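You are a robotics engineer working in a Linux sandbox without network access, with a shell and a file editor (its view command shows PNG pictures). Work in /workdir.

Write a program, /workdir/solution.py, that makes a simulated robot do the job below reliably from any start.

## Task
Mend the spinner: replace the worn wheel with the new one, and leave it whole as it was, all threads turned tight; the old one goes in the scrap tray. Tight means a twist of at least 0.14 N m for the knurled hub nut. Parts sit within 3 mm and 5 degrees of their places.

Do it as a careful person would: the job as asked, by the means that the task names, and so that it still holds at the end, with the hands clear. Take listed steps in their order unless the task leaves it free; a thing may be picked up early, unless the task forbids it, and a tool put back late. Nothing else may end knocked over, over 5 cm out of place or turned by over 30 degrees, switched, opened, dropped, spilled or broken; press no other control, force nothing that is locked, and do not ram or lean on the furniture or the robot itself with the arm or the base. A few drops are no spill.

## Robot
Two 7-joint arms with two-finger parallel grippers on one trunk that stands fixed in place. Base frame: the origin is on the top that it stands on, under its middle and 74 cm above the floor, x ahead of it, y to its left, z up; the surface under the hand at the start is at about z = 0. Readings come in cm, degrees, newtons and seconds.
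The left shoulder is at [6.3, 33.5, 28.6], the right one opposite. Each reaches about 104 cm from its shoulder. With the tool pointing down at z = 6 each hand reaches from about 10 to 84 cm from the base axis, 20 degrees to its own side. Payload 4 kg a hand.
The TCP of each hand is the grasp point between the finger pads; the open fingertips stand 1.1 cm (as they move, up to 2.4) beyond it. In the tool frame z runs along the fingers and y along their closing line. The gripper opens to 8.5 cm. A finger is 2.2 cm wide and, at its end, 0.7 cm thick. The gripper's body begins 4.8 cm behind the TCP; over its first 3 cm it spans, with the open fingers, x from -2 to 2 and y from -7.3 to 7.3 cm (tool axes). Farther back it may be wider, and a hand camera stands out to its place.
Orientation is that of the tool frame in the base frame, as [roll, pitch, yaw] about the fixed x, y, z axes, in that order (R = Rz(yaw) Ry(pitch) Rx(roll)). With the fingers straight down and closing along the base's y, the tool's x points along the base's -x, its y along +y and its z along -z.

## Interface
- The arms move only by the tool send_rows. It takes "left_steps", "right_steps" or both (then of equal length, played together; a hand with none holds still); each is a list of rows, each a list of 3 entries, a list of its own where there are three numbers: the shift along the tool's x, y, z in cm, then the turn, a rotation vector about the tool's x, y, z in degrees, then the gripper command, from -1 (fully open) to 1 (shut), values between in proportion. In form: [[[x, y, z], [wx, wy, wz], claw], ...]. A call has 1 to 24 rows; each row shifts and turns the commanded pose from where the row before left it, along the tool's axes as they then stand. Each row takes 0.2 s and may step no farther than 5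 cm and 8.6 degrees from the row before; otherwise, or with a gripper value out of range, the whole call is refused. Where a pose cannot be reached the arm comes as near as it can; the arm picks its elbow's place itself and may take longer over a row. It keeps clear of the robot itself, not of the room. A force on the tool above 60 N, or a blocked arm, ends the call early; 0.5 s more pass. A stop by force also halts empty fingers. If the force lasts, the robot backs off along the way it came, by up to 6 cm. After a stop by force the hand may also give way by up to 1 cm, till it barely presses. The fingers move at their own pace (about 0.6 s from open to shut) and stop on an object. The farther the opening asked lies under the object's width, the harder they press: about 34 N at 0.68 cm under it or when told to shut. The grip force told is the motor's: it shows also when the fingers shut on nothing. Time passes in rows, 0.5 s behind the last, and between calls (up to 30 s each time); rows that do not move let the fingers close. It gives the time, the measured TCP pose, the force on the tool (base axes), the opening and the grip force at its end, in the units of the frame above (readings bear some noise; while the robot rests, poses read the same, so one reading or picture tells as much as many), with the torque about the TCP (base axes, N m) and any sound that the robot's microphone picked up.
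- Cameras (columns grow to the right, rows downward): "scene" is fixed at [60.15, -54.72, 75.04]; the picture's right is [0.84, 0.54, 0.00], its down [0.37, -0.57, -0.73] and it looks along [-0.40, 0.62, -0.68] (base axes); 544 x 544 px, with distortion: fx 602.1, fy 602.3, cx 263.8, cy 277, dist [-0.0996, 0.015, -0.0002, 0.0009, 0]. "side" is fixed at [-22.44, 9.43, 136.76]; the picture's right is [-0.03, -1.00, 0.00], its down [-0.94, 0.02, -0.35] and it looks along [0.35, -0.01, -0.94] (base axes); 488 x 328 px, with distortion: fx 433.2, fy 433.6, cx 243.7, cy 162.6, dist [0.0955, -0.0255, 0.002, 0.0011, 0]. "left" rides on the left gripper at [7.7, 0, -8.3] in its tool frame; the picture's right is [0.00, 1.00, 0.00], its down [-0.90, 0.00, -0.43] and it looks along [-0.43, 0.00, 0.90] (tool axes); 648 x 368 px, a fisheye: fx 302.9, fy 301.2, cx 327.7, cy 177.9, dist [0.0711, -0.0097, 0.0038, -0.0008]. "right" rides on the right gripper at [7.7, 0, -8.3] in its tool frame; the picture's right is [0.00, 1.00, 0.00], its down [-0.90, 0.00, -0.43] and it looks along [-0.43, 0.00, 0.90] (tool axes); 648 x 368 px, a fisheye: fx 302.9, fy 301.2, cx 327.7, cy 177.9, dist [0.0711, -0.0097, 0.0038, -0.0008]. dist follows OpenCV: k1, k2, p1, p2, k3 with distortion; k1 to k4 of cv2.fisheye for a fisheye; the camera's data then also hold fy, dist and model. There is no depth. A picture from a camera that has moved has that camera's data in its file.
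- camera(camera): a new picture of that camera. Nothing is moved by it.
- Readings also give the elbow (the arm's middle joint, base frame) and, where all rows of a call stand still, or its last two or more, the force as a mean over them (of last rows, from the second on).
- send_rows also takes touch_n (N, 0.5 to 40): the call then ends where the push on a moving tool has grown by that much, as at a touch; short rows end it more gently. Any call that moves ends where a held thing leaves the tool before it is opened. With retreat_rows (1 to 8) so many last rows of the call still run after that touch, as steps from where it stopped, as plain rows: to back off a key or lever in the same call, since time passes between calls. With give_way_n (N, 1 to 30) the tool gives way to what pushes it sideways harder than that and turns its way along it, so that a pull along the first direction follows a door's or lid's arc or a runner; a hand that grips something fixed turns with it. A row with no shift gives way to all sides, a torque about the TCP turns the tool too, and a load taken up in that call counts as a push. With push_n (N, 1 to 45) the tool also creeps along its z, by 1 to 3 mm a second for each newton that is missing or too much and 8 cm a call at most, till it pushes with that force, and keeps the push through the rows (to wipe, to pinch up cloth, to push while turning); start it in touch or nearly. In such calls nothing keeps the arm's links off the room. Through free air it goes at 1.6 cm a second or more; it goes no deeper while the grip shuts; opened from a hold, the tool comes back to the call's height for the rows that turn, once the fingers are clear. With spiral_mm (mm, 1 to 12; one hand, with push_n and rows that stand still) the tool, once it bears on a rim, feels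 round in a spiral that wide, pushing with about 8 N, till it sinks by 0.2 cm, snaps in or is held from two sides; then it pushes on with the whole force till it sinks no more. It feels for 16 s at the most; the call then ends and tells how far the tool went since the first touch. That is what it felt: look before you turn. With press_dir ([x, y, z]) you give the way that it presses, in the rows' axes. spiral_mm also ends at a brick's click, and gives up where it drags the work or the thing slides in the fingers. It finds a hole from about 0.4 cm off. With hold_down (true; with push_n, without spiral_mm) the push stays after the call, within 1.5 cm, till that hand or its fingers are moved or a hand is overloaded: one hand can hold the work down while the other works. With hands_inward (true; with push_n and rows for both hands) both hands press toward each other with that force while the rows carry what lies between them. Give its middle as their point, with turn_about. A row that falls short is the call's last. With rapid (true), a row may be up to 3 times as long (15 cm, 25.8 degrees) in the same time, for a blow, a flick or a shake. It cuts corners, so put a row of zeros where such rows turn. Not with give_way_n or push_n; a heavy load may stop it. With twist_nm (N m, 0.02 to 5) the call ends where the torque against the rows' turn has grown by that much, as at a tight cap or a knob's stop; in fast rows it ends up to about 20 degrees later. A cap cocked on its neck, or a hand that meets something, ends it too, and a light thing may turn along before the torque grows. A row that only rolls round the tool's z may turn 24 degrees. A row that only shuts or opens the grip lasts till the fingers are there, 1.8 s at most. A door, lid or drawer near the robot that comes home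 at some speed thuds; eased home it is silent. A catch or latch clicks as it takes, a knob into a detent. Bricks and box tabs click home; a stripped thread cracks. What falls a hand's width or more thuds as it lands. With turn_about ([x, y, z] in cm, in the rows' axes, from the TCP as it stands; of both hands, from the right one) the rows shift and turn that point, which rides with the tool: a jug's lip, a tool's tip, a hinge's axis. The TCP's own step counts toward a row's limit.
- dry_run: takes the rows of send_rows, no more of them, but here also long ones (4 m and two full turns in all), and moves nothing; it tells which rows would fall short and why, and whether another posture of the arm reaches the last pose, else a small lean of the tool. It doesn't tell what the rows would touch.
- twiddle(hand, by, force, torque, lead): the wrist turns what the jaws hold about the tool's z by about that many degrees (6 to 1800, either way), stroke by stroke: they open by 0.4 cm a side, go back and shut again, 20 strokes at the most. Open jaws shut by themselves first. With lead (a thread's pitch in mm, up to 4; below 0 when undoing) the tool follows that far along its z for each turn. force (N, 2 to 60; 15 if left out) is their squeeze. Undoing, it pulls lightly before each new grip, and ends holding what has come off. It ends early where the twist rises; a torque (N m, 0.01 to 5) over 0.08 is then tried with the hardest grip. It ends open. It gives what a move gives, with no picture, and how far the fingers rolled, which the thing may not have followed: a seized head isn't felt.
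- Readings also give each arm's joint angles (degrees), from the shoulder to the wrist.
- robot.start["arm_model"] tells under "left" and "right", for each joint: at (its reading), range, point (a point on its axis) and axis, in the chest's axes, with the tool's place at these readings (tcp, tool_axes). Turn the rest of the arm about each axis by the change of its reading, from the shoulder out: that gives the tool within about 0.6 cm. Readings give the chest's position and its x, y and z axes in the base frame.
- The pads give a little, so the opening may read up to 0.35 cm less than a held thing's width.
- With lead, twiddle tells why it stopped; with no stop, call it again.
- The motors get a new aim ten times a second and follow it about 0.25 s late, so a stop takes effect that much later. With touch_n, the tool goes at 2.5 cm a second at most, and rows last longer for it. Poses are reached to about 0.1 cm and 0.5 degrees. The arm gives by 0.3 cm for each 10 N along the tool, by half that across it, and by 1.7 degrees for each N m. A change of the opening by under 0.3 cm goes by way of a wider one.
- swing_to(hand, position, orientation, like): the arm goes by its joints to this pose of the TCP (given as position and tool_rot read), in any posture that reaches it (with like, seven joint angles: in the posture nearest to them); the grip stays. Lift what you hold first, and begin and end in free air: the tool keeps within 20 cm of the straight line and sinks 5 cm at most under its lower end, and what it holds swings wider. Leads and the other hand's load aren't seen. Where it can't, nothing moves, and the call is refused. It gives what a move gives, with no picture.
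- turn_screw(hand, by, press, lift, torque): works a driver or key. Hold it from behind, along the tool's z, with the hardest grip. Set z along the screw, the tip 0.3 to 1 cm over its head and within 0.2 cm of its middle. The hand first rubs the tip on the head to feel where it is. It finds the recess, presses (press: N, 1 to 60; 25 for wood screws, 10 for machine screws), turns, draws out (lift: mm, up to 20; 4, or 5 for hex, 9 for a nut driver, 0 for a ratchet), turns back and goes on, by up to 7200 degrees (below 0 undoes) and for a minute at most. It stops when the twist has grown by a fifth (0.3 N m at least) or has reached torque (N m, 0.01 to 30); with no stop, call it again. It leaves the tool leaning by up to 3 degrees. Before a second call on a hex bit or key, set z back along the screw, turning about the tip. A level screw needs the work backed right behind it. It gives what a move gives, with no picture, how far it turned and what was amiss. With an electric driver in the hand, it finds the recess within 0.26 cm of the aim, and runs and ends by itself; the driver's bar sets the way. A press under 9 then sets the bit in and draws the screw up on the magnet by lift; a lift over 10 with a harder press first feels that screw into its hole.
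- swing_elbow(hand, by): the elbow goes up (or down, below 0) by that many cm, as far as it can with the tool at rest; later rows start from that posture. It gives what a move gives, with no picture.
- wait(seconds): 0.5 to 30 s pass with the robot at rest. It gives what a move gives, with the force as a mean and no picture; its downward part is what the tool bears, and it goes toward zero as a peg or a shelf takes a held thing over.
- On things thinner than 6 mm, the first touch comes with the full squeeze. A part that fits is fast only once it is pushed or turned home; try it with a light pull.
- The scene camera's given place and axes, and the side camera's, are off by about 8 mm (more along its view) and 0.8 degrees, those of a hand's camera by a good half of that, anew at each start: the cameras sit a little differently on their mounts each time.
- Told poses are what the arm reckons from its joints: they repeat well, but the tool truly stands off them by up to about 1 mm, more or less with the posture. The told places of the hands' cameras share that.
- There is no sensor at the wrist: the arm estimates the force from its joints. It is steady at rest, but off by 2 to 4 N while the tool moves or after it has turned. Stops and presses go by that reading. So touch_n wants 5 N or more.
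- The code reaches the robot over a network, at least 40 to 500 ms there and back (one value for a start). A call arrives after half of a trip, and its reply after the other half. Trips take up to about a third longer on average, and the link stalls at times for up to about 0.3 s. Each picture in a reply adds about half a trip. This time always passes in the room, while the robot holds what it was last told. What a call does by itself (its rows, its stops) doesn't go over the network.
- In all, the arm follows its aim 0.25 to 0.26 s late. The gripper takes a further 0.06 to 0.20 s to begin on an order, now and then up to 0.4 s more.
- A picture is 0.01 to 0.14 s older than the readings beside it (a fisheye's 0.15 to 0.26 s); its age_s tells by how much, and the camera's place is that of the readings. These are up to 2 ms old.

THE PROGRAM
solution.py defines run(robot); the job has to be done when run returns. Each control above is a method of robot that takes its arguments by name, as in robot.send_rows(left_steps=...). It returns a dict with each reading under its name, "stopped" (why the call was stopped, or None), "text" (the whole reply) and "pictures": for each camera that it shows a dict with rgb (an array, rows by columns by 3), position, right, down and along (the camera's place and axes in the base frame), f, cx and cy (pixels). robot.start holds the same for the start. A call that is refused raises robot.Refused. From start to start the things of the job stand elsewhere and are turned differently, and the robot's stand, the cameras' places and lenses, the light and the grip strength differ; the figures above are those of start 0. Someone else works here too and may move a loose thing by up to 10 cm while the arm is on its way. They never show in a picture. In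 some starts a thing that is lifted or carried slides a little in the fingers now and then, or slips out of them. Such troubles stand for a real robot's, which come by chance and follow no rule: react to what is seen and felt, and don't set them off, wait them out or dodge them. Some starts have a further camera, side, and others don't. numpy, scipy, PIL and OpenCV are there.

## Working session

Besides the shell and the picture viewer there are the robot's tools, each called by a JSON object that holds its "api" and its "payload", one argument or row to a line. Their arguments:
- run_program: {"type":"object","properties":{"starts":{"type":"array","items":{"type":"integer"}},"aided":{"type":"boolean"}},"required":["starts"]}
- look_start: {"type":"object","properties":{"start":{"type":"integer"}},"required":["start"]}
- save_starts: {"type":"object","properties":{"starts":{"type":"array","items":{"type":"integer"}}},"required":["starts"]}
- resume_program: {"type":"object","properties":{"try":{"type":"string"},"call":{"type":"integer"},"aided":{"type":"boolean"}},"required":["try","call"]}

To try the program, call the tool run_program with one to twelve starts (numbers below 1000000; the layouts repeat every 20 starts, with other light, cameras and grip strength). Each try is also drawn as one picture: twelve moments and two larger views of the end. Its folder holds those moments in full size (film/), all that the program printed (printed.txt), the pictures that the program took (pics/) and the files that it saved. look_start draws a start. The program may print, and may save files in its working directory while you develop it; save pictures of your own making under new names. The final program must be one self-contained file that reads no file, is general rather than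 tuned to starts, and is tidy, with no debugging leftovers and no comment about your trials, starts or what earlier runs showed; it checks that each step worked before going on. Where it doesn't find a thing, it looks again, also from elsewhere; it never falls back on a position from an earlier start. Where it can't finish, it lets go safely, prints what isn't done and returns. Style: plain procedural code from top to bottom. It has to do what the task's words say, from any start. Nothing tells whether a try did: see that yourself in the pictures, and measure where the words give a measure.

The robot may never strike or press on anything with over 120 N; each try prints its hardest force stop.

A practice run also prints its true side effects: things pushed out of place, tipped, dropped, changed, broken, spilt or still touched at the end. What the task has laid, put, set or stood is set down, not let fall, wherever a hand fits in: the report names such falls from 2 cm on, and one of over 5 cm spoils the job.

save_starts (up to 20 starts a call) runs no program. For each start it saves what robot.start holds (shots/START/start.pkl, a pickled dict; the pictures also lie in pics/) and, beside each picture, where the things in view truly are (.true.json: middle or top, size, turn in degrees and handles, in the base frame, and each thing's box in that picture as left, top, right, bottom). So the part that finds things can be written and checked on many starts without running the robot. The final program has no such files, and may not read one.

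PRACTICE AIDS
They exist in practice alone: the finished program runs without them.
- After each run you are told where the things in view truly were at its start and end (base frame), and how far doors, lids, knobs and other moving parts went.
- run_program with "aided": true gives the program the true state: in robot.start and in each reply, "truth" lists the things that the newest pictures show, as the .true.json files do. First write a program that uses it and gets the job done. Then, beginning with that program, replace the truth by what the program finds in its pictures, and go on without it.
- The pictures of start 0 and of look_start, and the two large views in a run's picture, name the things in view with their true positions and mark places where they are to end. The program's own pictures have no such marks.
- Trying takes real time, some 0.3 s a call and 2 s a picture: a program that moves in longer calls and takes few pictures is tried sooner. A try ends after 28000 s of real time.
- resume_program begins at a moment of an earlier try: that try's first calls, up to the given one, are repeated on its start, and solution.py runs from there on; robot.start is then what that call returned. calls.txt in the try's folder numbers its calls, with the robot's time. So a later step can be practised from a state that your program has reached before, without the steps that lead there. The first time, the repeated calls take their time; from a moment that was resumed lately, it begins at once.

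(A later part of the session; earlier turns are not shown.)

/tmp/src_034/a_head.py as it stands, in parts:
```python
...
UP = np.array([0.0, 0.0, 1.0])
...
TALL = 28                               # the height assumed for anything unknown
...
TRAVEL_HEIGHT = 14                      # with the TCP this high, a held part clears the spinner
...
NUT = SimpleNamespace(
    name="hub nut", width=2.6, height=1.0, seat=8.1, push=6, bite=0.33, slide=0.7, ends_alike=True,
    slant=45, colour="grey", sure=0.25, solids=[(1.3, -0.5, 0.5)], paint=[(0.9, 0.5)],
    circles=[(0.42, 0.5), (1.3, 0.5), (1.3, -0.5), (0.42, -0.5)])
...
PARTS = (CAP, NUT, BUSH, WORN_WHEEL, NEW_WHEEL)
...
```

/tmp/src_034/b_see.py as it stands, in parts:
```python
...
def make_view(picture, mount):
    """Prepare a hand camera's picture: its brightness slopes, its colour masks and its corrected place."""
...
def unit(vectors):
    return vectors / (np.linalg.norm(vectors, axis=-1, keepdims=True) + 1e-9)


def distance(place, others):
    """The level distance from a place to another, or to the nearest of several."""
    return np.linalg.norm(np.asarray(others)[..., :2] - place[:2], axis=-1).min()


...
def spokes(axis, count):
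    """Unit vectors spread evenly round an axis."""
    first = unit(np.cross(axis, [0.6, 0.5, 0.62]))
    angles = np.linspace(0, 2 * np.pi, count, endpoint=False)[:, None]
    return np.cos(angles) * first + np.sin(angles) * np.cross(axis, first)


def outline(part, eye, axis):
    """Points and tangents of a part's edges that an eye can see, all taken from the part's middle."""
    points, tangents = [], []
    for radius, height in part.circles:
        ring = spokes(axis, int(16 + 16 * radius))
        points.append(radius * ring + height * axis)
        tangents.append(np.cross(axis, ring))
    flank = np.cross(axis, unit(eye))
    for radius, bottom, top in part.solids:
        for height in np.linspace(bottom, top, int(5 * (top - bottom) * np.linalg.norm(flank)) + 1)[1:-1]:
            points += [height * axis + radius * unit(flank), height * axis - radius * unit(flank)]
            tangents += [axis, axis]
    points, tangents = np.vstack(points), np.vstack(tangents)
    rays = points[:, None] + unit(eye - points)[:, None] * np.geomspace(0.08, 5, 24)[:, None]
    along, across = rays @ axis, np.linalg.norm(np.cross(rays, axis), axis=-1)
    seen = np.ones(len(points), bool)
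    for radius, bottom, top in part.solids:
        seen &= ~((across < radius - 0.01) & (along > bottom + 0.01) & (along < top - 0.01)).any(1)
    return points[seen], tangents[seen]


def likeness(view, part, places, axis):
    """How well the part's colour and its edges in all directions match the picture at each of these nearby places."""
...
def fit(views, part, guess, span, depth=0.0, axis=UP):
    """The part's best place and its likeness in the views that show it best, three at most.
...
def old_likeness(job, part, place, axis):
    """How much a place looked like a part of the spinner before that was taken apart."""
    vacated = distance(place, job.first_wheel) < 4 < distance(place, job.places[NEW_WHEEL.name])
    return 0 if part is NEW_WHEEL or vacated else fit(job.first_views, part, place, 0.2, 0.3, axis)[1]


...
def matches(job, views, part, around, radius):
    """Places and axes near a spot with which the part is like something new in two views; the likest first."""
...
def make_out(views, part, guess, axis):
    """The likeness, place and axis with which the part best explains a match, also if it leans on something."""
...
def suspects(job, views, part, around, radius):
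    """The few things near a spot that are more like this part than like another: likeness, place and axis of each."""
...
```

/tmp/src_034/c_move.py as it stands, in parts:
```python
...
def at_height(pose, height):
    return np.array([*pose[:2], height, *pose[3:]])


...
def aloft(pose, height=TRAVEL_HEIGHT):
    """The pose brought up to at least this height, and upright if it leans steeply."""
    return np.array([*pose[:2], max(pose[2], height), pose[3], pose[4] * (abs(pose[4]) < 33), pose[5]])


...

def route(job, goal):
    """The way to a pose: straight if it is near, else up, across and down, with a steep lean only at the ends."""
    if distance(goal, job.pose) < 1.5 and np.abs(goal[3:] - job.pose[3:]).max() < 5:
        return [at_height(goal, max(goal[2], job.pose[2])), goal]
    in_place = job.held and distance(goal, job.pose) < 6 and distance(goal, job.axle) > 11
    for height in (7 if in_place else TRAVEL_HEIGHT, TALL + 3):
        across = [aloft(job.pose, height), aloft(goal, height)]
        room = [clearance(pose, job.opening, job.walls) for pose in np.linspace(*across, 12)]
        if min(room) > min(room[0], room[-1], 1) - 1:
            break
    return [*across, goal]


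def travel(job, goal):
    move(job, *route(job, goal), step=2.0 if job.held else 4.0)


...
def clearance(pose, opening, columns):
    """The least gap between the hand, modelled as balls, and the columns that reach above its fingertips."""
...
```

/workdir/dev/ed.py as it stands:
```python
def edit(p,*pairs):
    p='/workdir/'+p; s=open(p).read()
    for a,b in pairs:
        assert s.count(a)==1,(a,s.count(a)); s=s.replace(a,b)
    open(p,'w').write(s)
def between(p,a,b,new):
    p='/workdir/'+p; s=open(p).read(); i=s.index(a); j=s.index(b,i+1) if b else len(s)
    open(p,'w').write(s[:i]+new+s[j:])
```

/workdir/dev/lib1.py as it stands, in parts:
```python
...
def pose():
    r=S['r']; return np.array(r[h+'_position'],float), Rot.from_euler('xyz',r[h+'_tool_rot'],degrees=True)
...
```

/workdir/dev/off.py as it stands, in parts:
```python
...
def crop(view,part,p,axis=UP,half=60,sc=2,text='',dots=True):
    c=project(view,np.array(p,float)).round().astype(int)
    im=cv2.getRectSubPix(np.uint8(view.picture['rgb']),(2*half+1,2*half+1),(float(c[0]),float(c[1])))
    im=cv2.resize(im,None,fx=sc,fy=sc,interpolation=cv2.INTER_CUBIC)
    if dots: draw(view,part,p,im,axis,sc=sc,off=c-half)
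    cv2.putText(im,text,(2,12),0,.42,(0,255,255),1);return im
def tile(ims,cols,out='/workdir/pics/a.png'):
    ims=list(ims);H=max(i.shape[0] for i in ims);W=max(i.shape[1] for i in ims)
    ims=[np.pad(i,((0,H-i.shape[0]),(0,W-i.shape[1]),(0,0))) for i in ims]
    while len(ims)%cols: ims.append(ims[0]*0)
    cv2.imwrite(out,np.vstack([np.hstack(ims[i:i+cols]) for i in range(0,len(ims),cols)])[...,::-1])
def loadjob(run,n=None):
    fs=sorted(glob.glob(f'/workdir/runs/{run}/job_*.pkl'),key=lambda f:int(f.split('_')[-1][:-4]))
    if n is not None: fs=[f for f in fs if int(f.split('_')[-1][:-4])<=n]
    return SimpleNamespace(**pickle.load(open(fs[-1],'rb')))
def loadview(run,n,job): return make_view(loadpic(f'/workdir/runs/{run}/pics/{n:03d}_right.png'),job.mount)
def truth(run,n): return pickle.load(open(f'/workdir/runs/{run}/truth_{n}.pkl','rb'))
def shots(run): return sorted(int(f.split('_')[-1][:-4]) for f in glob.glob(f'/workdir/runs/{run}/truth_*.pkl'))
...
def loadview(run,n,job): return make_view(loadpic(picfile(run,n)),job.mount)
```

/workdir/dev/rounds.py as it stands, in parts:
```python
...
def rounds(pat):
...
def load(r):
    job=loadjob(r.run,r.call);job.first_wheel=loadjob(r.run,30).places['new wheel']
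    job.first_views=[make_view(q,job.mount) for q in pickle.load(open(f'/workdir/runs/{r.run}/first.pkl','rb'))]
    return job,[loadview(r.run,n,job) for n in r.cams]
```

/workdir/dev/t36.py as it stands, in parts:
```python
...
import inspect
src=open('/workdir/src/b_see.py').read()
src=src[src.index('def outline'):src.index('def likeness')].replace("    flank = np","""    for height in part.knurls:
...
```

```bash
cd /workdir && grep HIGHWAY runs/038*/log.txt | sed 's/  */ /g'; dev/lg 038_start123 222 240 nut | cut -c1-150; cat > /tmp/t.py <<'E'
exec(open('/workdir/dev/off.py').read())
run='038_start123'
job=loadjob(run,230)
ns=[n for n in shots(run) if 230<n<240]
vs=[loadview(run,n,job) for n in ns]
t=[v for k,v in truth(run,ns[-1]).items() if 'nut' in k][0];print(t)
ax=job.axes['hub nut'];p=job.places['hub nut'];print(p,ax)
pl,sc=fit(vs,NUT,t['centre'],.5,.3,ax);print(pl,sc,[likeness(v,NUT,pl[None],ax) for v in vs])
print(make_out(vs,NUT,np.array(t['centre']),ax))
tile([crop(v,NUT,pl,ax,40,4,dots=d) for d in (False,True) for v in vs],3)
E
python /tmp/t.py
```

```text
runs/038_start113/log.txt: HIGHWAY held [ 26.93 6.96 11.79 -120.07 -0.08 0.08] [ 31.96 -19.92 5.74 -150. -0.05 0. ]
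runs/038_start115/log.txt: HIGHWAY held [ 27.06 6.93 11.74 -120.15 0.07 -0.05] [ 32.01 -19.89 5.87 -150. 0.05 0. ]
runs/038_start116/log.txt: HIGHWAY held [ 27.03 6.91 11.83 -120. 0.07 -0.15] [ 32.11 -19.79 5.77 -150. 0.05 0. ]
runs/038_start116/log.txt: HIGHWAY empty [33.43 -0.01 38.22 -0.2 25.1 -0.2 ] [ 3.48 12.87 5.31 -165. 0. 0. ]
runs/038_start118/log.txt: HIGHWAY held [ 26.95 16.91 11.8 -119.77 -0. -0.02] [ 32.06 -10.17 5.75 -120. -0. 0. ]
runs/038_start121/log.txt: HIGHWAY held [ 22. -2.95 11.83 -120. -15.03 0.07] [ 27.22 -29.57 5.96 -150. -15.05 0. ]
#222 rows1 [25.9 -12.96 2.58 -59.6 45.1 0.2] Fz0.4 w 2.55
>park hub nut 
choose [10.99 14 2.57 0 -44.95 0]
#224 rows24 [11 14.05 11.11 0 -15 -0] Fz-8.7 w 2.55
#225 rows7 [11 13.99 5.5 0.4 -44.9 -0.4] Fz-9.7 w 2.55
#226 rows5 T [11.02 14.01 3.15 0.4 -44.9 -0.4] Fz-0.9 w 2.55
#227 rows11 T [11.01 13.98 2.48 0.3 -44.9 -0.4] Fz1.4 w 2.55 TOUCH
#228 cam nut [13.1,14.0,1.4] y90 t90
INHAND let_go knurled hub nut [0.08 0.02 0.19] tilt 90
#229 rows1 [11.01 13.97 2.47 0.3 -44.9 -0.4] Fz1.0 w 3.75
#230 rows6 [10.96 13.96 6.05 0.3 -44.8 -0.4] Fz-0.7 w 3.75
>search hub nut 
>look_round hub nut [13.02 13.98 1.3] 
choose [11.29 14.98 14 -30 0 0]
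#232 rows14 [11.29 14.94 14.01 -29.9 -0.1 -0.1] Fz5.3 w 8.52
#233 cam nut [13.1,14.1,1.3] y89 t90
choose [14.02 15.71 14 -120 0 0]
#235 rows17 [13.99 15.71 14 -119.9 0.1 -0.1] Fz10.0 w 8.52
#236 cam nut [13.1,14.1,1.3] y89 t90
choose [14.75 12.98 14 -210 0 0]
#238 rows17 [14.78 13 13.99 -209.8 0 -0.3] Fz10.2 w 8.52
#239 cam nut [13.1,14.1,1.3] y89 t90
>take hub nut 0 
choose [13.8 15.02 2.21 -170.19 -45 0]
{'name': 'knurled hub nut', 'centre': [13.1, 14.1, 1.3], 'size': [2.6, 2.6, 1.0], 'yaw': 89.0, 'tilt': 90, 'foot_top_z': [-0.1, 2.7]}
[13.02 13.98  1.3 ] [ 1. -0.  0.]
[13.1  14.01  1.49] 0.2845836 [array([0.33], dtype=float32), array([0.28], dtype=float32), array([0.25], dtype=float32)]
(np.float32(0.2845836), array([13.1 , 14.01,  1.49]), array([ 1., -0.,  0.]))
```

View /workdir/pics/a.png

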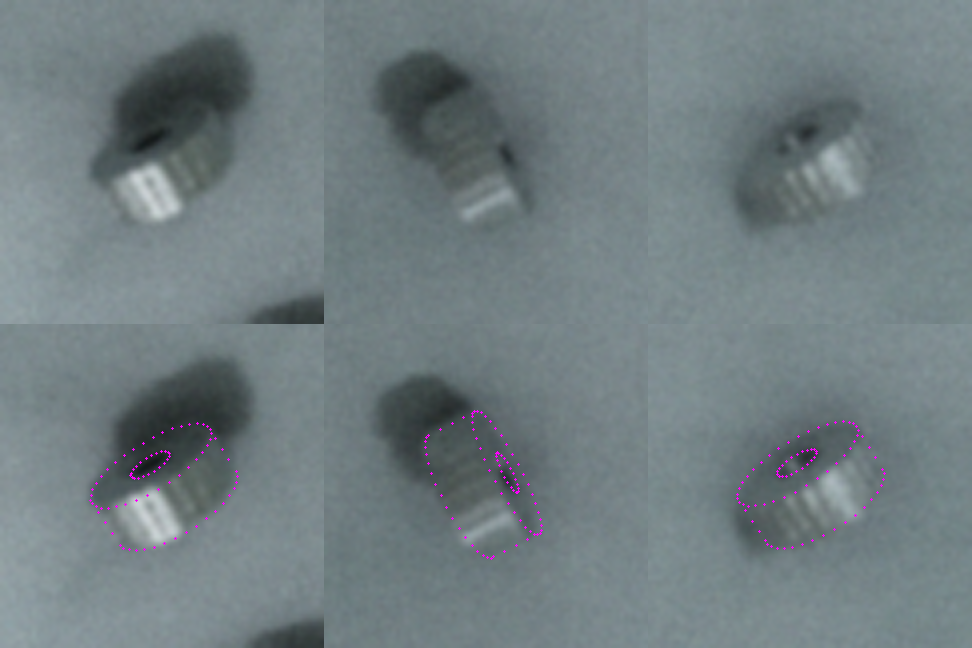

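```bash
cd /workdir && cat dev/rounds.py; cat > /tmp/t.py <<'E'
exec(open('/workdir/dev/off.py').read())
run='038_start123'
job=loadjob(run,230)
job.first_views=[make_view(q,job.mount) for q in pickle.load(open(f'/workdir/runs/{run}/first.pkl','rb'))]
ns=[n for n in shots(run) if 230<n<240]
vs=[loadview(run,n,job) for n in ns]
p=job.places['hub nut']
for g,a in matches(job,vs,NUT,p,20)[:12]:
    s,pl,ax=make_out(vs,NUT,g,a)
    print(g,a,'->',round(float(s),3),pl,ax,'old',round(float(old_likeness(job,NUT,pl,ax)),3),[round(float(fit(vs,o,pl,1.2,1.0)[1]),2) for o in PARTS])
print(old_likeness(job,NUT,np.array([13.1,14.01,1.49]),np.array([1.,0,0])))
E
python /tmp/t.py; cat dev/b43; cat dev/t43.py
```

```text
# every look_round of some runs: (run, call, part, spot, radius, camera calls, truth)
import re,os
NAMES={'hub cap':('hub cap',CAP),'hub nut':('knurled hub nut',NUT),'bush':('brass axle bush',BUSH),'new wheel':('new wheel',NEW_WHEEL),'worn wheel':('worn wheel',WORN_WHEEL)}
def rounds(pat):
    for d in sorted(glob.glob(f'/workdir/runs/{pat}*')):
        if not os.path.exists(d+'/first.pkl'): continue
        run=d.split('/')[-1];cur=None;first=True
        for l in open(d+'/log.txt'):
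            if '>search' in l: first=True
            m=re.match(r'\s*>look_round (.*?) \[(.*?)\] (\d+ )?\[call (\d+)\]',l)
            if m: cur=SimpleNamespace(run=run,name=m.group(1),part=NAMES[m.group(1)][1],spot=np.array(m.group(2).split(),float),radius=20 if first else 4,call=int(m.group(4)),cams=[]);first=False
            c=re.match(r'\s*#(\d+) camera',l)
            if c and cur: cur.cams.append(int(c.group(1)))
            if cur and len(cur.cams)==3:
                T=[truth(run,n).get(NAMES[cur.name][0]) for n in cur.cams];T=[t for t in T if t]
                cur.true=T[-1] if T else None;cur.seen=len(T)
                yield cur;cur=None
def load(r):
    job=loadjob(r.run,r.call);job.first_wheel=loadjob(r.run,30).places['new wheel']
    job.first_views=[make_view(q,job.mount) for q in pickle.load(open(f'/workdir/runs/{r.run}/first.pkl','rb'))]
    return job,[loadview(r.run,n,job) for n in r.cams]
[12.33 14.9   1.27] [0.7  0.12 0.71] -> 0.261 [12.36 14.77  0.76] [0.7  0.12 0.71] old 0.048 [0.19, 0.25, 0.07, 0.05, 0.05]
[12.62 14.76  0.5 ] [0. 0. 1.] -> 0.252 [12.72 14.78  0.55] [0. 0. 1.] old 0.042 [0.19, 0.25, 0.08, 0.05, 0.05]
[20.73 12.25  1.27] [-0.45  0.54  0.71] -> 0.272 [20.87 12.21  0.91] [-0.45  0.54  0.71] old 0.064 [0.5, 0.25, 0.08, 0.08, 0.08]
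[12.62 14.9   1.27] [-0.66  0.24  0.71] -> 0.239 [12.52 14.9   0.91] [-0.66  0.24  0.71] old 0.041 [0.19, 0.25, 0.07, 0.05, 0.05]
[19.25 14.31  1.27] [ 0.45 -0.54  0.71] -> 0.261 [19.42 14.41  0.96] [ 0.45 -0.54  0.71] old 0.08 [0.45, 0.25, 0.07, 0.08, 0.08]
[19.11 14.46  0.5 ] [0. 0. 1.] -> 0.251 [19.47 14.37  0.34] [0. 0. 1.] old 0.072 [0.33, 0.25, 0.07, 0.08, 0.08]
[20.73 12.4   1.27] [-0.66  0.24  0.71] -> 0.227 [20.87 12.31  0.91] [-0.66  0.24  0.71] old 0.071 [0.5, 0.25, 0.08, 0.08, 0.08]
[12.77 14.61  1.27] [-0.45  0.54  0.71] -> 0.22 [12.86 14.6   0.76] [-0.45  0.54  0.71] old 0.043 [0.19, 0.25, 0.07, 0.05, 0.05]
[18.66 14.61  1.3 ] [-0.82  0.58  0.  ] -> 0.243 [18.64 14.73  1.16] [-0.8   0.59 -0.13] old 0.074 [0.4, 0.25, 0.06, 0.08, 0.08]
[12.48 14.9   1.3 ] [-1.    0.09  0.  ] -> 0.305 [12.63 14.46  1.37] [-0.96  0.02  0.3 ] old 0.05 [0.19, 0.25, 0.07, 0.05, 0.05]
[19.55 -4.4   1.3 ] [-0.91 -0.42  0.  ] -> 0.212 [19.42 -3.94  1.23] [-0.91 -0.42  0.  ] old 0.149 [0.12, 0.09, 0.04, 0.03, 0.03]
[18.66 14.46  1.27] [-0.66  0.24  0.71] -> 0.259 [18.79 14.47  1.4 ] [-0.8   0.53  0.3 ] old 0.066 [0.5, 0.25, 0.06, 0.08, 0.08]
0.05305441
#!/bin/bash
export OMP_NUM_THREADS=1 OPENBLAS_NUM_THREADS=1
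python /workdir/dev/t43.py 0 "$1" > /tmp/b0 2>&1 & python /workdir/dev/t43.py 1 "$1" > /tmp/b1 2>&1; wait; sort /tmp/b0 /tmp/b1 | sed -E 's/ +/ /g'
exec(open('/workdir/dev/off.py').read());exec(open('/workdir/dev/rounds.py').read())
cv2.setNumThreads(1)
R=[];seen=set()
for r in rounds('02'):
    key=(r.run,r.name,*np.round(r.spot[:2]/5),*(np.round(r.true['centre']) if r.true else ()))
    if key not in seen and eval(sys.argv[2]): seen.add(key);R.append(r)
for r in R[int(sys.argv[1])::2]:
    t=time.time();job,views=load(r)
    S=suspects(job,views,r.part,r.spot,r.radius)
    c=np.array(r.true['centre']) if r.true else np.array([99,99,0])
    print(r.run[:3]+r.run[-2:],r.call,r.name,'r',r.radius,'d%.0f'%distance(c,r.spot),'seen',r.seen,'t',r.true and r.true['tilt'],'%ds'%(time.time()-t),
      ' | '.join('T %.2f %s t%.0f'%(s,p-c,np.degrees(np.arccos(a[2].clip(-1,1)))) if distance(p,c)<1.5 else 'f %.2f %s d%.0f'%(s,p.round(0),distance(p,r.spot)) for s,p,a in S if s>0.17),flush=True)
```

```bash
cd /workdir && cat > dev/t50.py <<'E'
exec(open('/workdir/dev/off.py').read());exec(open('/workdir/dev/rounds.py').read())
R=[];seen=set()
for r in rounds('0'):
    if r.part is not NUT or not r.true: continue
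    key=(r.run,*np.round(r.true['centre']),round(r.true['yaw']/20),r.true['tilt'])
    if distance(np.array(r.true['centre']),r.spot)<5 and key not in seen and 20<r.true['tilt']<160: seen.add(key);R.append(r)
ims=[]
for r in R:
    job,vs=load(r);c=np.array(r.true['centre']);print(r.run,r.call,r.true)
    ims+=[crop(v,NUT,c,UP,26,2,text=f'{r.run[:3]} {r.call}',dots=False) for v in vs]
tile(ims,12)
E
python dev/t50.py | cut -c1-170
```

```text
021_start10 174 {'name': 'knurled hub nut', 'centre': [23.3, 14.1, 1.0], 'size': [2.6, 2.6, 1.0], 'yaw': 37.0, 'tilt': 153, 'foot_top_z': [-0.2, 2.3]}
021_start10 220 {'name': 'knurled hub nut', 'centre': [23.1, 20.0, 1.3], 'size': [2.6, 2.6, 1.0], 'yaw': -88.0, 'tilt': 90, 'foot_top_z': [-0.3, 2.9]}
021_start12 376 {'name': 'knurled hub nut', 'centre': [10.4, 18.9, 1.3], 'size': [2.6, 2.6, 1.0], 'yaw': -36.0, 'tilt': 90, 'foot_top_z': [-0.1, 2.7]}
021_start25 110 {'name': 'knurled hub nut', 'centre': [29.6, 4.7, 1.3], 'size': [2.6, 2.6, 1.0], 'yaw': 171.0, 'tilt': 90, 'foot_top_z': [-0.2, 2.8]}
021_start25 270 {'name': 'knurled hub nut', 'centre': [22.4, 0.7, 1.3], 'size': [2.6, 2.6, 1.0], 'yaw': -153.0, 'tilt': 90, 'foot_top_z': [-0.3, 2.9]}
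022_start20 326 {'name': 'knurled hub nut', 'centre': [27.1, 17.9, 1.3], 'size': [2.6, 2.6, 1.0], 'yaw': 89.0, 'tilt': 90, 'foot_top_z': [-0.6, 3.1]}
022_start20 349 {'name': 'knurled hub nut', 'centre': [20.9, -4.9, 1.3], 'size': [2.6, 2.6, 1.0], 'yaw': 30.0, 'tilt': 90, 'foot_top_z': [-0.6, 3.1]}
022_start24 304 {'name': 'knurled hub nut', 'centre': [19.2, 0.3, 1.3], 'size': [2.6, 2.6, 1.0], 'yaw': 46.0, 'tilt': 90, 'foot_top_z': [-0.5, 3.1]}
022_start27 87 {'name': 'knurled hub nut', 'centre': [26.9, 17.2, 2.3], 'size': [2.6, 2.6, 1.0], 'yaw': -21.0, 'tilt': 90, 'foot_top_z': [0.9, 3.7]}
022_start27 109 {'name': 'knurled hub nut', 'centre': [28.6, 21.4, 1.3], 'size': [2.6, 2.6, 1.0], 'yaw': -74.0, 'tilt': 90, 'foot_top_z': [-0.2, 2.8]}
022_start27 131 {'name': 'knurled hub nut', 'centre': [27.8, 24.0, 1.3], 'size': [2.6, 2.6, 1.0], 'yaw': -75.0, 'tilt': 90, 'foot_top_z': [-0.5, 3.1]}
022_start28 229 {'name': 'knurled hub nut', 'centre': [20.3, 4.1, 1.0], 'size': [2.6, 2.6, 1.0], 'yaw': 179.0, 'tilt': 154, 'foot_top_z': [0.0, 2.1]}
022_start28 287 {'name': 'knurled hub nut', 'centre': [32.8, -29.0, 1.3], 'size': [2.6, 2.6, 1.0], 'yaw': -136.0, 'tilt': 90, 'foot_top_z': [-0.2, 2.8]}
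025_start40 33 {'name': 'knurled hub nut', 'centre': [19.2, 0.6, 1.3], 'size': [2.6, 2.6, 1.0], 'yaw': 10.0, 'tilt': 134, 'foot_top_z': [-0.2, 2.7]}
030_start77 289 {'name': 'knurled hub nut', 'centre': [11.0, 13.9, 1.3], 'size': [2.6, 2.6, 1.0], 'yaw': -105.0, 'tilt': 90, 'foot_top_z': [-0.2, 2.8]}
030_start78 344 {'name': 'knurled hub nut', 'centre': [21.3, -0.7, 1.3], 'size': [2.6, 2.6, 1.0], 'yaw': -135.0, 'tilt': 90, 'foot_top_z': [-0.5, 3.1]}
032_start76 119 {'name': 'knurled hub nut', 'centre': [-5.0, -9.3, 1.3], 'size': [2.6, 2.6, 1.0], 'yaw': -169.0, 'tilt': 90, 'foot_top_z': [-0.5, 3.1]}
032_start76 146 {'name': 'knurled hub nut', 'centre': [24.5, -3.6, 1.3], 'size': [2.6, 2.6, 1.0], 'yaw': -150.0, 'tilt': 90, 'foot_top_z': [-0.5, 3.1]}
033_start83 343 {'name': 'knurled hub nut', 'centre': [24.0, -9.1, 1.3], 'size': [2.6, 2.6, 1.0], 'yaw': -150.0, 'tilt': 90, 'foot_top_z': [-0.5, 3.1]}
033_start83 542 {'name': 'knurled hub nut', 'centre': [14.2, 12.9, 1.3], 'size': [2.6, 2.6, 1.0], 'yaw': 121.0, 'tilt': 90, 'foot_top_z': [-0.5, 3.1]}
033_start83 564 {'name': 'knurled hub nut', 'centre': [15.1, 12.7, 1.3], 'size': [2.6, 2.6, 1.0], 'yaw': 119.0, 'tilt': 90, 'foot_top_z': [-0.5, 3.1]}
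033_start83 605 {'name': 'knurled hub nut', 'centre': [15.1, 13.3, 1.3], 'size': [2.6, 2.6, 1.0], 'yaw': -105.0, 'tilt': 90, 'foot_top_z': [-0.5, 3.1]}
038_start123 230 {'name': 'knurled hub nut', 'centre': [13.1, 14.1, 1.3], 'size': [2.6, 2.6, 1.0], 'yaw': 89.0, 'tilt': 90, 'foot_top_z': [-0.1, 2.7]}
```

View /workdir/pics/a.png

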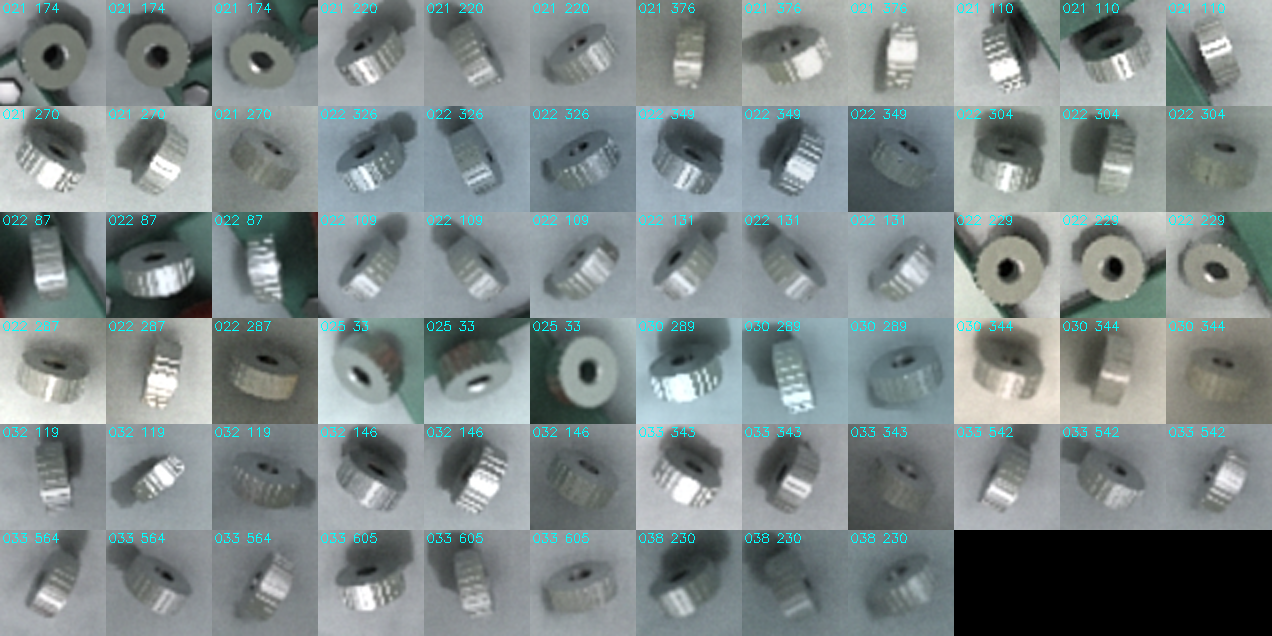

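```bash
cd /workdir && cat > dev/t51.py <<'E'
exec(open('/workdir/dev/off.py').read());exec(open('/workdir/dev/rounds.py').read())
cv2.setNumThreads(1)
N,H,LIM,HOLE=eval(sys.argv[1])
_o=outline
def outline(part,eye,axis):
    p,t=_o(part,eye,axis)
    if part is NUT and N:
        ring=spokes(axis,N);ring=ring[ring@unit(eye)>LIM]
        q=np.vstack([1.3*ring+h*axis for h in H]);p=np.vstack([p,q]);t=np.vstack([t,np.tile(axis,(len(q),1))])
    return p,t
NUT.circles=[(HOLE, 0.5), (1.3, 0.5), (1.3, -0.5), (HOLE, -0.5)]
R=[];seen=set()
for r in rounds('0'):
    if r.part is not NUT or not r.true: continue
    key=(r.run,*np.round(r.true['centre']),round(r.true['yaw']/20),r.true['tilt'])
    if distance(np.array(r.true['centre']),r.spot)<5 and key not in seen and 20<r.true['tilt']<160: seen.add(key);R.append(r)
for r in R:
    job,vs=load(r);c=np.array(r.true['centre']);y=np.radians(r.true['yaw']+90);ax=np.array([np.cos(y),np.sin(y),0])
    S=suspects(job,vs,NUT,c,4)
    T=[(s,p,a) for s,p,a in S if distance(p,c)<2];F=[s for s,p,a in S if distance(p,c)>=2]
    out='none'
    if T:
        s,p,a=T[0];e=np.degrees(np.arccos(min(1,abs(a@ax)))) if r.true['tilt']==90 else abs(np.degrees(np.arccos(abs(a[2])))-min(r.true['tilt'],180-r.true['tilt']))
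        out='%.2f d%.2f a%2.0f'%(s,distance(p,c),e)
    print(r.run[:3],'%3d'%r.call,'%-15s'%out,'f%.2f'%max(F,default=0),flush=True)
E
export OMP_NUM_THREADS=1 OPENBLAS_NUM_THREADS=1
time (python dev/t51.py "0,(),0.5,0.42" > /tmp/v0 & python dev/t51.py "36,(-.25,.25),0.5,0.42" > /tmp/v1; wait)
(python dev/t51.py "36,(0,),0.5,0.42" > /tmp/v2 & python dev/t51.py "36,(-.25,.25),0.5,0.35" > /tmp/v3; wait)
paste /tmp/v0 <(cut -c9- /tmp/v1) <(cut -c9- /tmp/v2) <(cut -c9- /tmp/v3)
```

```text
Still running in the background as job /tmp/bash_jobs.1000/c692f4fb7475 (pid 9921).
real	5m15.470s
user	10m4.751s
sys	0m1.623s
```

```bash
cat /tmp/bash_jobs.1000/c692f4fb7475/stdout
```

```text
021 174 0.45 d0.11 a 2  f0.00	0.43 d0.10 a 1  f0.00	0.46 d0.11 a 1  f0.00	0.42 d0.10 a 1  f0.00
021 220 0.30 d0.03 a 2  f0.00	0.31 d0.03 a 3  f0.00	0.31 d0.04 a 3  f0.00	0.30 d0.04 a 0  f0.00
021 376 0.35 d0.04 a 3  f0.00	0.32 d0.06 a 5  f0.00	0.34 d0.08 a 5  f0.00	0.32 d0.07 a 5  f0.00
021 110 0.32 d0.13 a 5  f0.00	0.34 d0.13 a 5  f0.00	0.32 d0.06 a 1  f0.00	0.34 d0.14 a 5  f0.00
021 270 0.27 d0.83 a 2  f0.00	0.32 d0.07 a 2  f0.00	0.24 d0.85 a 2  f0.00	0.32 d0.07 a 2  f0.00
022 326 0.37 d0.03 a 0  f0.00	0.36 d0.06 a 1  f0.00	0.37 d0.02 a 1  f0.00	0.35 d0.01 a 2  f0.00
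022 349 0.32 d0.22 a 9  f0.00	0.28 d0.27 a 9  f0.00	0.30 d0.26 a10  f0.00	0.28 d0.27 a10  f0.00
022 304 0.38 d0.10 a 3  f0.00	0.34 d0.11 a 3  f0.00	0.35 d0.11 a 3  f0.00	0.34 d0.14 a 3  f0.00
022  87 0.43 d0.09 a 1  f0.00	0.41 d0.08 a 2  f0.00	0.44 d0.11 a 1  f0.00	0.41 d0.13 a 2  f0.00
022 109 0.35 d0.11 a 0  f0.00	0.32 d0.12 a 2  f0.00	0.33 d0.12 a 2  f0.00	0.32 d0.11 a 2  f0.00
022 131 0.32 d0.15 a 2  f0.00	0.35 d0.15 a 1  f0.00	0.33 d0.16 a 5  f0.00	0.35 d0.16 a 1  f0.00
022 229 0.47 d0.10 a 1  f0.00	0.46 d0.10 a 1  f0.00	0.47 d0.09 a 0  f0.00	0.45 d0.10 a 2  f0.00
022 287 0.35 d0.06 a 2  f0.00	0.32 d0.11 a 5  f0.00	0.35 d0.07 a 4  f0.00	0.32 d0.08 a 5  f0.00
025  33 0.41 d0.08 a 0  f0.00	0.32 d0.03 a 5  f0.00	0.40 d0.05 a 2  f0.00	0.32 d0.03 a 5  f0.00
030 289 0.31 d0.22 a 6  f0.00	0.26 d0.20 a 6  f0.00	0.29 d0.21 a 6  f0.00	0.26 d0.21 a 6  f0.00
030 344 0.39 d0.01 a 5  f0.00	0.32 d0.05 a 5  f0.00	0.35 d0.01 a 5  f0.00	0.32 d0.05 a 5  f0.00
032 119 0.25 d0.81 a 1  f0.00	0.26 d0.03 a 1  f0.00	0.29 d0.01 a 1  f0.00	0.26 d0.02 a 1  f0.00
032 146 0.26 d0.88 a10  f0.00	0.32 d0.14 a 5  f0.00	0.36 d0.23 a12  f0.00	0.32 d0.11 a 1  f0.00
033 343 0.24 d0.49 a19  f0.00	0.22 d0.12 a 9  f0.00	0.24 d0.89 a13  f0.00	0.23 d0.27 a83  f0.00
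033 542 0.32 d0.06 a 9  f0.00	0.34 d0.09 a 2  f0.00	0.32 d0.09 a 2  f0.00	0.32 d0.09 a 2  f0.00
033 564 0.32 d0.04 a 3  f0.00	0.33 d0.05 a 3  f0.00	0.32 d0.07 a 4  f0.00	0.33 d0.05 a 3  f0.00
033 605 0.32 d0.10 a 4  f0.00	0.27 d0.11 a 4  f0.00	0.29 d0.11 a 4  f0.00	0.26 d0.10 a 4  f0.00
038 230 0.21 d1.00 a46  f0.00	0.25 d0.03 a 1  f0.00	0.21 d0.78 a90  f0.00	0.24 d0.02 a 1  f0.00
```

```bash
cd /workdir && cat > /tmp/e.py <<'E'
exec(open('/workdir/dev/ed.py').read())
edit('src/b_see.py',
('''            tangents += [axis, axis]
''','''            tangents += [axis, axis]
    if part is NUT:
        knurls = [part.width / 2 * spoke for spoke in spokes(axis, 36) if spoke @ unit(eye) > 0.5]
        points += [knurl + height * axis for knurl in knurls for height in (-0.25, 0.25)]
        tangents += 2 * len(knurls) * [axis]
'''))
between('src/c_move.py','def route(job, goal):','def travel(job, goal):','''def walled_off(job, start, goal):
    """Whether something tall stands between two poses."""
    room = [clearance(pose, job.opening, job.walls) for pose in np.linspace(start, goal, 12)]
    return min(room) < min(room[0], room[-1], 1) - 1


def route(job, goal):
    """The way to a pose: straight if it is near, else up, across and down, with a steep lean only at the ends."""
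    if distance(goal, job.pose) < 1.5 and np.abs(goal[3:] - job.pose[3:]).max() < 5:
        return [at_height(goal, max(goal[2], job.pose[2])), goal]
    height = TRAVEL_HEIGHT
    if job.held and distance(goal, job.pose) < 6 and distance(goal, job.axle) > 11:
        height = 7
    elif not job.held and walled_off(job, aloft(job.pose), aloft(goal)):
        height = TALL + 3
    return [aloft(job.pose, height), aloft(goal, height), goal]


''')
E
cat dev/ed.py; python /tmp/e.py; grep -n -A26 "^def walled_off" src/c_move.py; sed -i "s/rounds('02')/rounds('0')/" dev/t43.py; python dev/build.py; python dev/undef.py; (dev/b43 "r.part is NUT and r.run>'021'" > /tmp/b43_nut.txt 2>&1 &)
```

```text
def edit(p,*pairs):
    p='/workdir/'+p; s=open(p).read()
    for a,b in pairs:
        assert s.count(a)==1,(a,s.count(a)); s=s.replace(a,b)
    open(p,'w').write(s)
def between(p,a,b,new):
    p='/workdir/'+p; s=open(p).read(); i=s.index(a); j=s.index(b,i+1) if b else len(s)
    open(p,'w').write(s[:i]+new+s[j:])
98:def walled_off(job, start, goal):
99-    """Whether something tall stands between two poses."""
100-    room = [clearance(pose, job.opening, job.walls) for pose in np.linspace(start, goal, 12)]
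101-    return min(room) < min(room[0], room[-1], 1) - 1
102-
103-
104-def route(job, goal):
105-    """The way to a pose: straight if it is near, else up, across and down, with a steep lean only at the ends."""
106-    if distance(goal, job.pose) < 1.5 and np.abs(goal[3:] - job.pose[3:]).max() < 5:
107-        return [at_height(goal, max(goal[2], job.pose[2])), goal]
108-    height = TRAVEL_HEIGHT
109-    if job.held and distance(goal, job.pose) < 6 and distance(goal, job.axle) > 11:
110-        height = 7
111-    elif not job.held and walled_off(job, aloft(job.pose), aloft(goal)):
112-        height = TALL + 3
113-    return [aloft(job.pose, height), aloft(goal, height), goal]
114-
115-
116-def travel(job, goal):
117-    move(job, *route(job, goal), step=2.0 if job.held else 4.0)
118-
119-
120-def reachable(job, goal):
121-    return "fall short" not in job.robot.dry_run(right_steps=rows_through(job, route(job, goal), 10.0, 25.0))["text"]
122-
123-
124-def set_opening(job, opening):
1203 lines
undefined set() unused {'_resume', '__init__', '__getattr__'}
```

{"api": "run_program", "payload": {
  "starts": [124,125,126,127,128,129,130,131,132,133,134,135],
  "aided": true
}}

```text
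start 124: the program ran to its end; ended at 528 s after 259 calls; force stops 0; side effects: none; picture: runs/039_start124/film.png
truly, at the start (base frame, cm): new wheel middle [29.6, 29.5, 1.0], turned -128.0 degrees; hub cap middle [27.0, 7.0, 8.0], turned -90.0 degrees; worn wheel middle [27.0, 7.0, 5.8], turned -90.0 degrees; scrap tray top [32.0, -20.0, 0.4], turned -90.0 degrees; leaflet middle [56.0, 18.5, 13.3], turned -84.0 degrees; scrap tray middle [32.0, -20.0, 1.3], turned -90.0 degrees
truly, at the end (base frame, cm): new wheel middle [27.0, 7.0, 5.8], turned -99.0 degrees; hub cap middle [27.0, 7.0, 8.0], turned -75.0 degrees; worn wheel middle [32.1, -20.0, 1.4], turned -120.0 degrees; scrap tray top [32.0, -20.0, 0.4], turned -90.0 degrees; leaflet middle [56.0, 18.5, 13.3], turned -84.0 degrees; scrap tray middle [32.0, -20.0, 1.3], turned -90.0 degrees
The spinner is mended, its nut bears 0.54 N m, and the worn wheel lies in the scrap tray.
sim 527.5 real 679 calls 259

start 125: the program ran to its end; ended at 606 s after 268 calls; force stops 0; side effects: none; picture: runs/039_start125/film.png
truly, at the start (base frame, cm): new wheel middle [15.0, 12.5, 1.0], turned -134.0 degrees; hub cap middle [27.0, 12.0, 8.0], turned -90.0 degrees; worn wheel middle [27.0, 12.0, 5.8], turned -90.0 degrees; scrap tray top [32.0, -15.0, 0.4], turned -90.0 degrees; leaflet middle [54.2, 21.2, 13.3], turned -93.0 degrees; scrap tray middle [32.0, -15.0, 1.3], turned -90.0 degrees
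truly, at the end (base frame, cm): new wheel middle [27.0, 12.0, 5.8], turned -134.0 degrees; hub cap middle [27.0, 12.0, 8.0], turned -94.0 degrees; worn wheel middle [31.9, -15.2, 1.4], turned -90.0 degrees; scrap tray top [32.0, -15.0, 0.4], turned -90.0 degrees; scrap tray middle [32.0, -15.0, 1.3], turned -90.0 degrees; leaflet middle [54.2, 21.2, 13.3], turned -93.0 degrees
The spinner is mended, its nut bears 0.36 N m, and the worn wheel lies in the scrap tray.
sim 605.0 real 724 calls 268

start 126: the program ran to its end; ended at 1919 s after 835 calls; force stops 0; side effects: none; picture: runs/039_start126/film.png
truly, at the start (base frame, cm): new wheel middle [24.0, 22.1, 1.0], turned -63.0 degrees; hub cap middle [22.0, 2.0, 8.0], turned -90.0 degrees; worn wheel middle [22.0, 2.0, 5.8], turned -90.0 degrees; scrap tray top [27.0, -25.0, 0.4], turned -90.0 degrees; leaflet middle [55.6, -9.6, 13.3], turned -88.0 degrees; scrap tray middle [27.0, -25.0, 1.3], turned -90.0 degrees
truly, at the end (base frame, cm): new wheel middle [22.0, 2.0, 5.8], turned -63.0 degrees; hub cap middle [22.0, 2.0, 8.0], turned -90.0 degrees; worn wheel middle [27.0, -24.9, 1.4], turned -120.0 degrees; scrap tray top [27.0, -25.0, 0.4], turned -90.0 degrees; leaflet middle [55.6, -9.6, 13.3], turned -88.0 degrees
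The spinner is mended, its nut bears 0.32 N m, and the worn wheel lies in the scrap tray.
sim 1919.0 real 1828 calls 835

start 127: the program ran to its end; ended at 659 s after 279 calls; force stops 0; side effects: none; picture: runs/039_start127/film.png
truly, at the start (base frame, cm): new wheel middle [26.6, -0.6, 1.0], turned -144.0 degrees; hub cap middle [27.0, 12.0, 8.0], turned -90.0 degrees; worn wheel middle [27.0, 12.0, 5.8], turned -90.0 degrees; scrap tray top [32.0, -15.0, 0.4], turned -90.0 degrees; leaflet middle [53.9, 12.3, 13.3], turned -103.0 degrees; scrap tray middle [32.0, -15.0, 1.3], turned -90.0 degrees
truly, at the end (base frame, cm): new wheel middle [27.0, 12.0, 5.8], turned -145.0 degrees; hub cap middle [27.0, 12.0, 8.0], turned -75.0 degrees; worn wheel middle [31.9, -14.8, 1.4], turned -120.0 degrees; scrap tray top [32.0, -15.0, 0.4], turned -90.0 degrees; leaflet middle [53.9, 12.3, 13.3], turned -103.0 degrees; scrap tray middle [32.0, -15.0, 1.3], turned -90.0 degrees
The spinner is mended, its nut bears 0.35 N m, and the worn wheel lies in the scrap tray.
sim 658.7 real 839 calls 279

start 128: the program ran to its end; ended at 599 s after 274 calls; force stops 0; side effects: none; picture: runs/039_start128/film.png
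truly, at the start (base frame, cm): new wheel middle [16.8, -14.9, 1.0], turned 62.0 degrees; hub cap middle [17.0, -3.0, 8.0], turned -90.0 degrees; worn wheel middle [17.0, -3.0, 5.8], turned -90.0 degrees; scrap tray top [22.0, -30.0, 0.4], turned -90.0 degrees; leaflet middle [46.0, 4.0, 13.3], turned -96.0 degrees
truly, at the end (base frame, cm): new wheel middle [17.0, -3.0, 5.8], turned 26.0 degrees; hub cap middle [17.0, -3.0, 8.0], turned -90.0 degrees; worn wheel middle [21.8, -29.8, 1.4], turned -132.0 degrees; scrap tray top [22.0, -30.0, 0.4], turned -90.0 degrees; leaflet middle [46.0, 4.0, 13.3], turned -96.0 degrees
The spinner is mended, its nut bears 0.34 N m, and the worn wheel lies in the scrap tray.
sim 599.2 real 800 calls 274

start 129: the program ran to its end; ended at 627 s after 259 calls; force stops 0; side effects: none; picture: runs/039_start129/film.png
truly, at the start (base frame, cm): new wheel middle [11.1, 21.4, 1.0], turned 59.0 degrees; hub cap middle [17.0, 7.0, 8.0], turned -90.0 degrees; worn wheel middle [17.0, 7.0, 5.8], turned -90.0 degrees; scrap tray top [22.0, -20.0, 0.4], turned -90.0 degrees; leaflet middle [45.3, 18.9, 13.3], turned -79.0 degrees; scrap tray middle [22.0, -20.0, 1.3], turned -90.0 degrees
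truly, at the end (base frame, cm): new wheel middle [17.0, 7.0, 5.8], turned 15.0 degrees; hub cap middle [17.0, 7.0, 8.0], turned -89.0 degrees; worn wheel middle [22.1, -20.1, 1.4], turned -119.0 degrees; scrap tray top [22.0, -20.0, 0.4], turned -90.0 degrees; leaflet middle [45.3, 18.9, 13.3], turned -79.0 degrees; scrap tray middle [22.0, -20.0, 1.3], turned -90.0 degrees
The spinner is mended, its nut bears 0.38 N m, and the worn wheel lies in the scrap tray.
sim 626.1 real 785 calls 259

start 130: the program ran to its end; ended at 595 s after 271 calls; force stops 0; side effects: none; picture: runs/039_start130/film.png
truly, at the start (base frame, cm): new wheel middle [31.4, 28.3, 1.0], turned -15.0 degrees; hub cap middle [27.0, 7.0, 8.0], turned -90.0 degrees; worn wheel middle [27.0, 7.0, 5.8], turned -90.0 degrees; scrap tray top [32.0, -20.0, 0.4], turned -90.0 degrees; leaflet middle [54.3, 14.0, 13.3], turned -87.0 degrees; scrap tray middle [32.0, -20.0, 1.3], turned -90.0 degrees
truly, at the end (base frame, cm): new wheel middle [27.0, 7.0, 5.8], turned -7.0 degrees; hub cap middle [27.0, 7.0, 8.0], turned -75.0 degrees; worn wheel middle [32.2, -19.7, 1.4], turned -119.0 degrees; scrap tray top [32.0, -20.0, 0.4], turned -90.0 degrees; leaflet middle [54.3, 14.0, 13.3], turned -87.0 degrees; scrap tray middle [32.0, -20.0, 1.3], turned -90.0 degrees
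The spinner is mended, its nut bears 0.42 N m, and the worn wheel lies in the scrap tray.
sim 594.2 real 775 calls 271

start 131: the program ran to its end; ended at 687 s after 288 calls; force stops 0; side effects: none; picture: runs/039_start131/film.png
truly, at the start (base frame, cm): new wheel middle [15.7, 16.6, 1.0], turned -105.0 degrees; hub cap middle [17.0, 2.0, 8.0], turned -90.0 degrees; worn wheel middle [17.0, 2.0, 5.8], turned -90.0 degrees; scrap tray top [22.0, -25.0, 0.4], turned -90.0 degrees; leaflet middle [41.7, 4.3, 13.3], turned -89.0 degrees; scrap tray middle [22.0, -25.0, 1.3], turned -90.0 degrees
truly, at the end (base frame, cm): new wheel middle [17.0, 2.0, 5.8], turned -148.0 degrees; hub cap middle [17.0, 2.0, 8.0], turned -90.0 degrees; worn wheel middle [22.2, -24.8, 1.4], turned -119.0 degrees; scrap tray top [22.0, -25.0, 0.4], turned -90.0 degrees; leaflet middle [41.7, 4.3, 13.3], turned -89.0 degrees
The spinner is mended, its nut bears 0.34 N m, and the worn wheel lies in the scrap tray.
sim 686.6 real 833 calls 288

start 132: the program ran to its end; ended at 537 s after 241 calls; force stops 0; side effects: none; picture: runs/039_start132/film.png
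truly, at the start (base frame, cm): new wheel middle [24.7, 22.8, 1.0], turned -77.0 degrees; hub cap middle [22.0, 2.0, 8.0], turned -90.0 degrees; worn wheel middle [22.0, 2.0, 5.8], turned -90.0 degrees; scrap tray top [27.0, -25.0, 0.4], turned -90.0 degrees; leaflet middle [49.0, -10.6, 13.3], turned -93.0 degrees; scrap tray middle [27.0, -25.0, 1.3], turned -90.0 degrees
truly, at the end (base frame, cm): new wheel middle [22.0, 2.0, 5.8], turned -76.0 degrees; hub cap middle [22.0, 2.0, 8.0], turned -90.0 degrees; worn wheel middle [28.3, -24.7, 1.4], turned -90.0 degrees; scrap tray top [27.0, -25.0, 0.4], turned -90.0 degrees; leaflet middle [49.0, -10.6, 13.3], turned -93.0 degrees
The spinner is mended, its nut bears 0.45 N m, and the worn wheel lies in the scrap tray.
sim 536.2 real 713 calls 241

start 133: the program ran to its end; ended at 508 s after 243 calls; force stops 0; side effects: none; picture: runs/039_start133/film.png
truly, at the start (base frame, cm): new wheel middle [20.2, 19.1, 1.0], turned -129.0 degrees; hub cap middle [27.0, 7.0, 8.0], turned -90.0 degrees; worn wheel middle [27.0, 7.0, 5.8], turned -90.0 degrees; scrap tray top [32.0, -20.0, 0.4], turned -90.0 degrees; scrap tray middle [32.0, -20.0, 1.3], turned -90.0 degrees; leaflet middle [51.8, 8.8, 13.3], turned -86.0 degrees
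truly, at the end (base frame, cm): new wheel middle [27.0, 7.0, 5.8], turned -129.0 degrees; hub cap middle [27.0, 7.0, 8.0], turned -90.0 degrees; worn wheel middle [32.1, -20.0, 1.4], turned -119.0 degrees; scrap tray top [32.0, -20.0, 0.4], turned -90.0 degrees; leaflet middle [51.8, 8.8, 13.3], turned -86.0 degrees; scrap tray middle [32.0, -20.0, 1.3], turned -90.0 degrees
The spinner is mended, its nut bears 0.52 N m, and the worn wheel lies in the scrap tray.
sim 507.8 real 677 calls 243

start 134: the program ran to its end; ended at 640 s after 258 calls; force stops 0; side effects: none; picture: runs/039_start134/film.png
truly, at the start (base frame, cm): new wheel middle [13.3, 23.9, 1.0], turned 47.0 degrees; hub cap middle [22.0, 2.0, 8.0], turned -90.0 degrees; worn wheel middle [22.0, 2.0, 5.8], turned -90.0 degrees; scrap tray top [27.0, -25.0, 0.4], turned -90.0 degrees; leaflet middle [48.5, 7.6, 13.3], turned -98.0 degrees; scrap tray middle [27.0, -25.0, 1.3], turned -90.0 degrees
truly, at the end (base frame, cm): new wheel middle [22.0, 2.0, 5.8], turned 93.0 degrees; hub cap middle [22.0, 2.0, 8.0], turned -94.0 degrees; worn wheel middle [27.1, -24.7, 1.4], turned -119.0 degrees; scrap tray top [27.0, -25.0, 0.4], turned -90.0 degrees; leaflet middle [48.5, 7.6, 13.3], turned -98.0 degrees
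The spinner is mended, its nut bears 0.43 N m, and the worn wheel lies in the scrap tray.
sim 638.6 real 830 calls 258

start 135: the program ran to its end; ended at 922 s after 402 calls; force stops 0; side effects: none; picture: runs/039_start135/film.png
truly, at the start (base frame, cm): new wheel middle [18.4, 16.8, 1.0], turned 38.0 degrees; hub cap middle [27.0, 7.0, 8.0], turned -90.0 degrees; worn wheel middle [27.0, 7.0, 5.8], turned -90.0 degrees; scrap tray top [32.0, -20.0, 0.4], turned -90.0 degrees; scrap tray middle [32.0, -20.0, 1.3], turned -90.0 degrees; leaflet middle [57.9, 3.6, 13.3], turned -90.0 degrees
truly, at the end (base frame, cm): new wheel middle [27.0, 7.0, 5.8], turned 12.0 degrees; hub cap middle [27.0, 7.0, 8.0], turned -90.0 degrees; worn wheel middle [32.0, -20.0, 1.4], turned 64.0 degrees; scrap tray top [32.0, -20.0, 0.4], turned -90.0 degrees; leaflet middle [57.9, 3.6, 13.3], turned -90.0 degrees; scrap tray middle [32.0, -20.0, 1.3], turned -90.0 degrees
The spinner is mended, its nut bears 0.39 N m, and the worn wheel lies in the scrap tray.
sim 922.2 real 1169 calls 402
```

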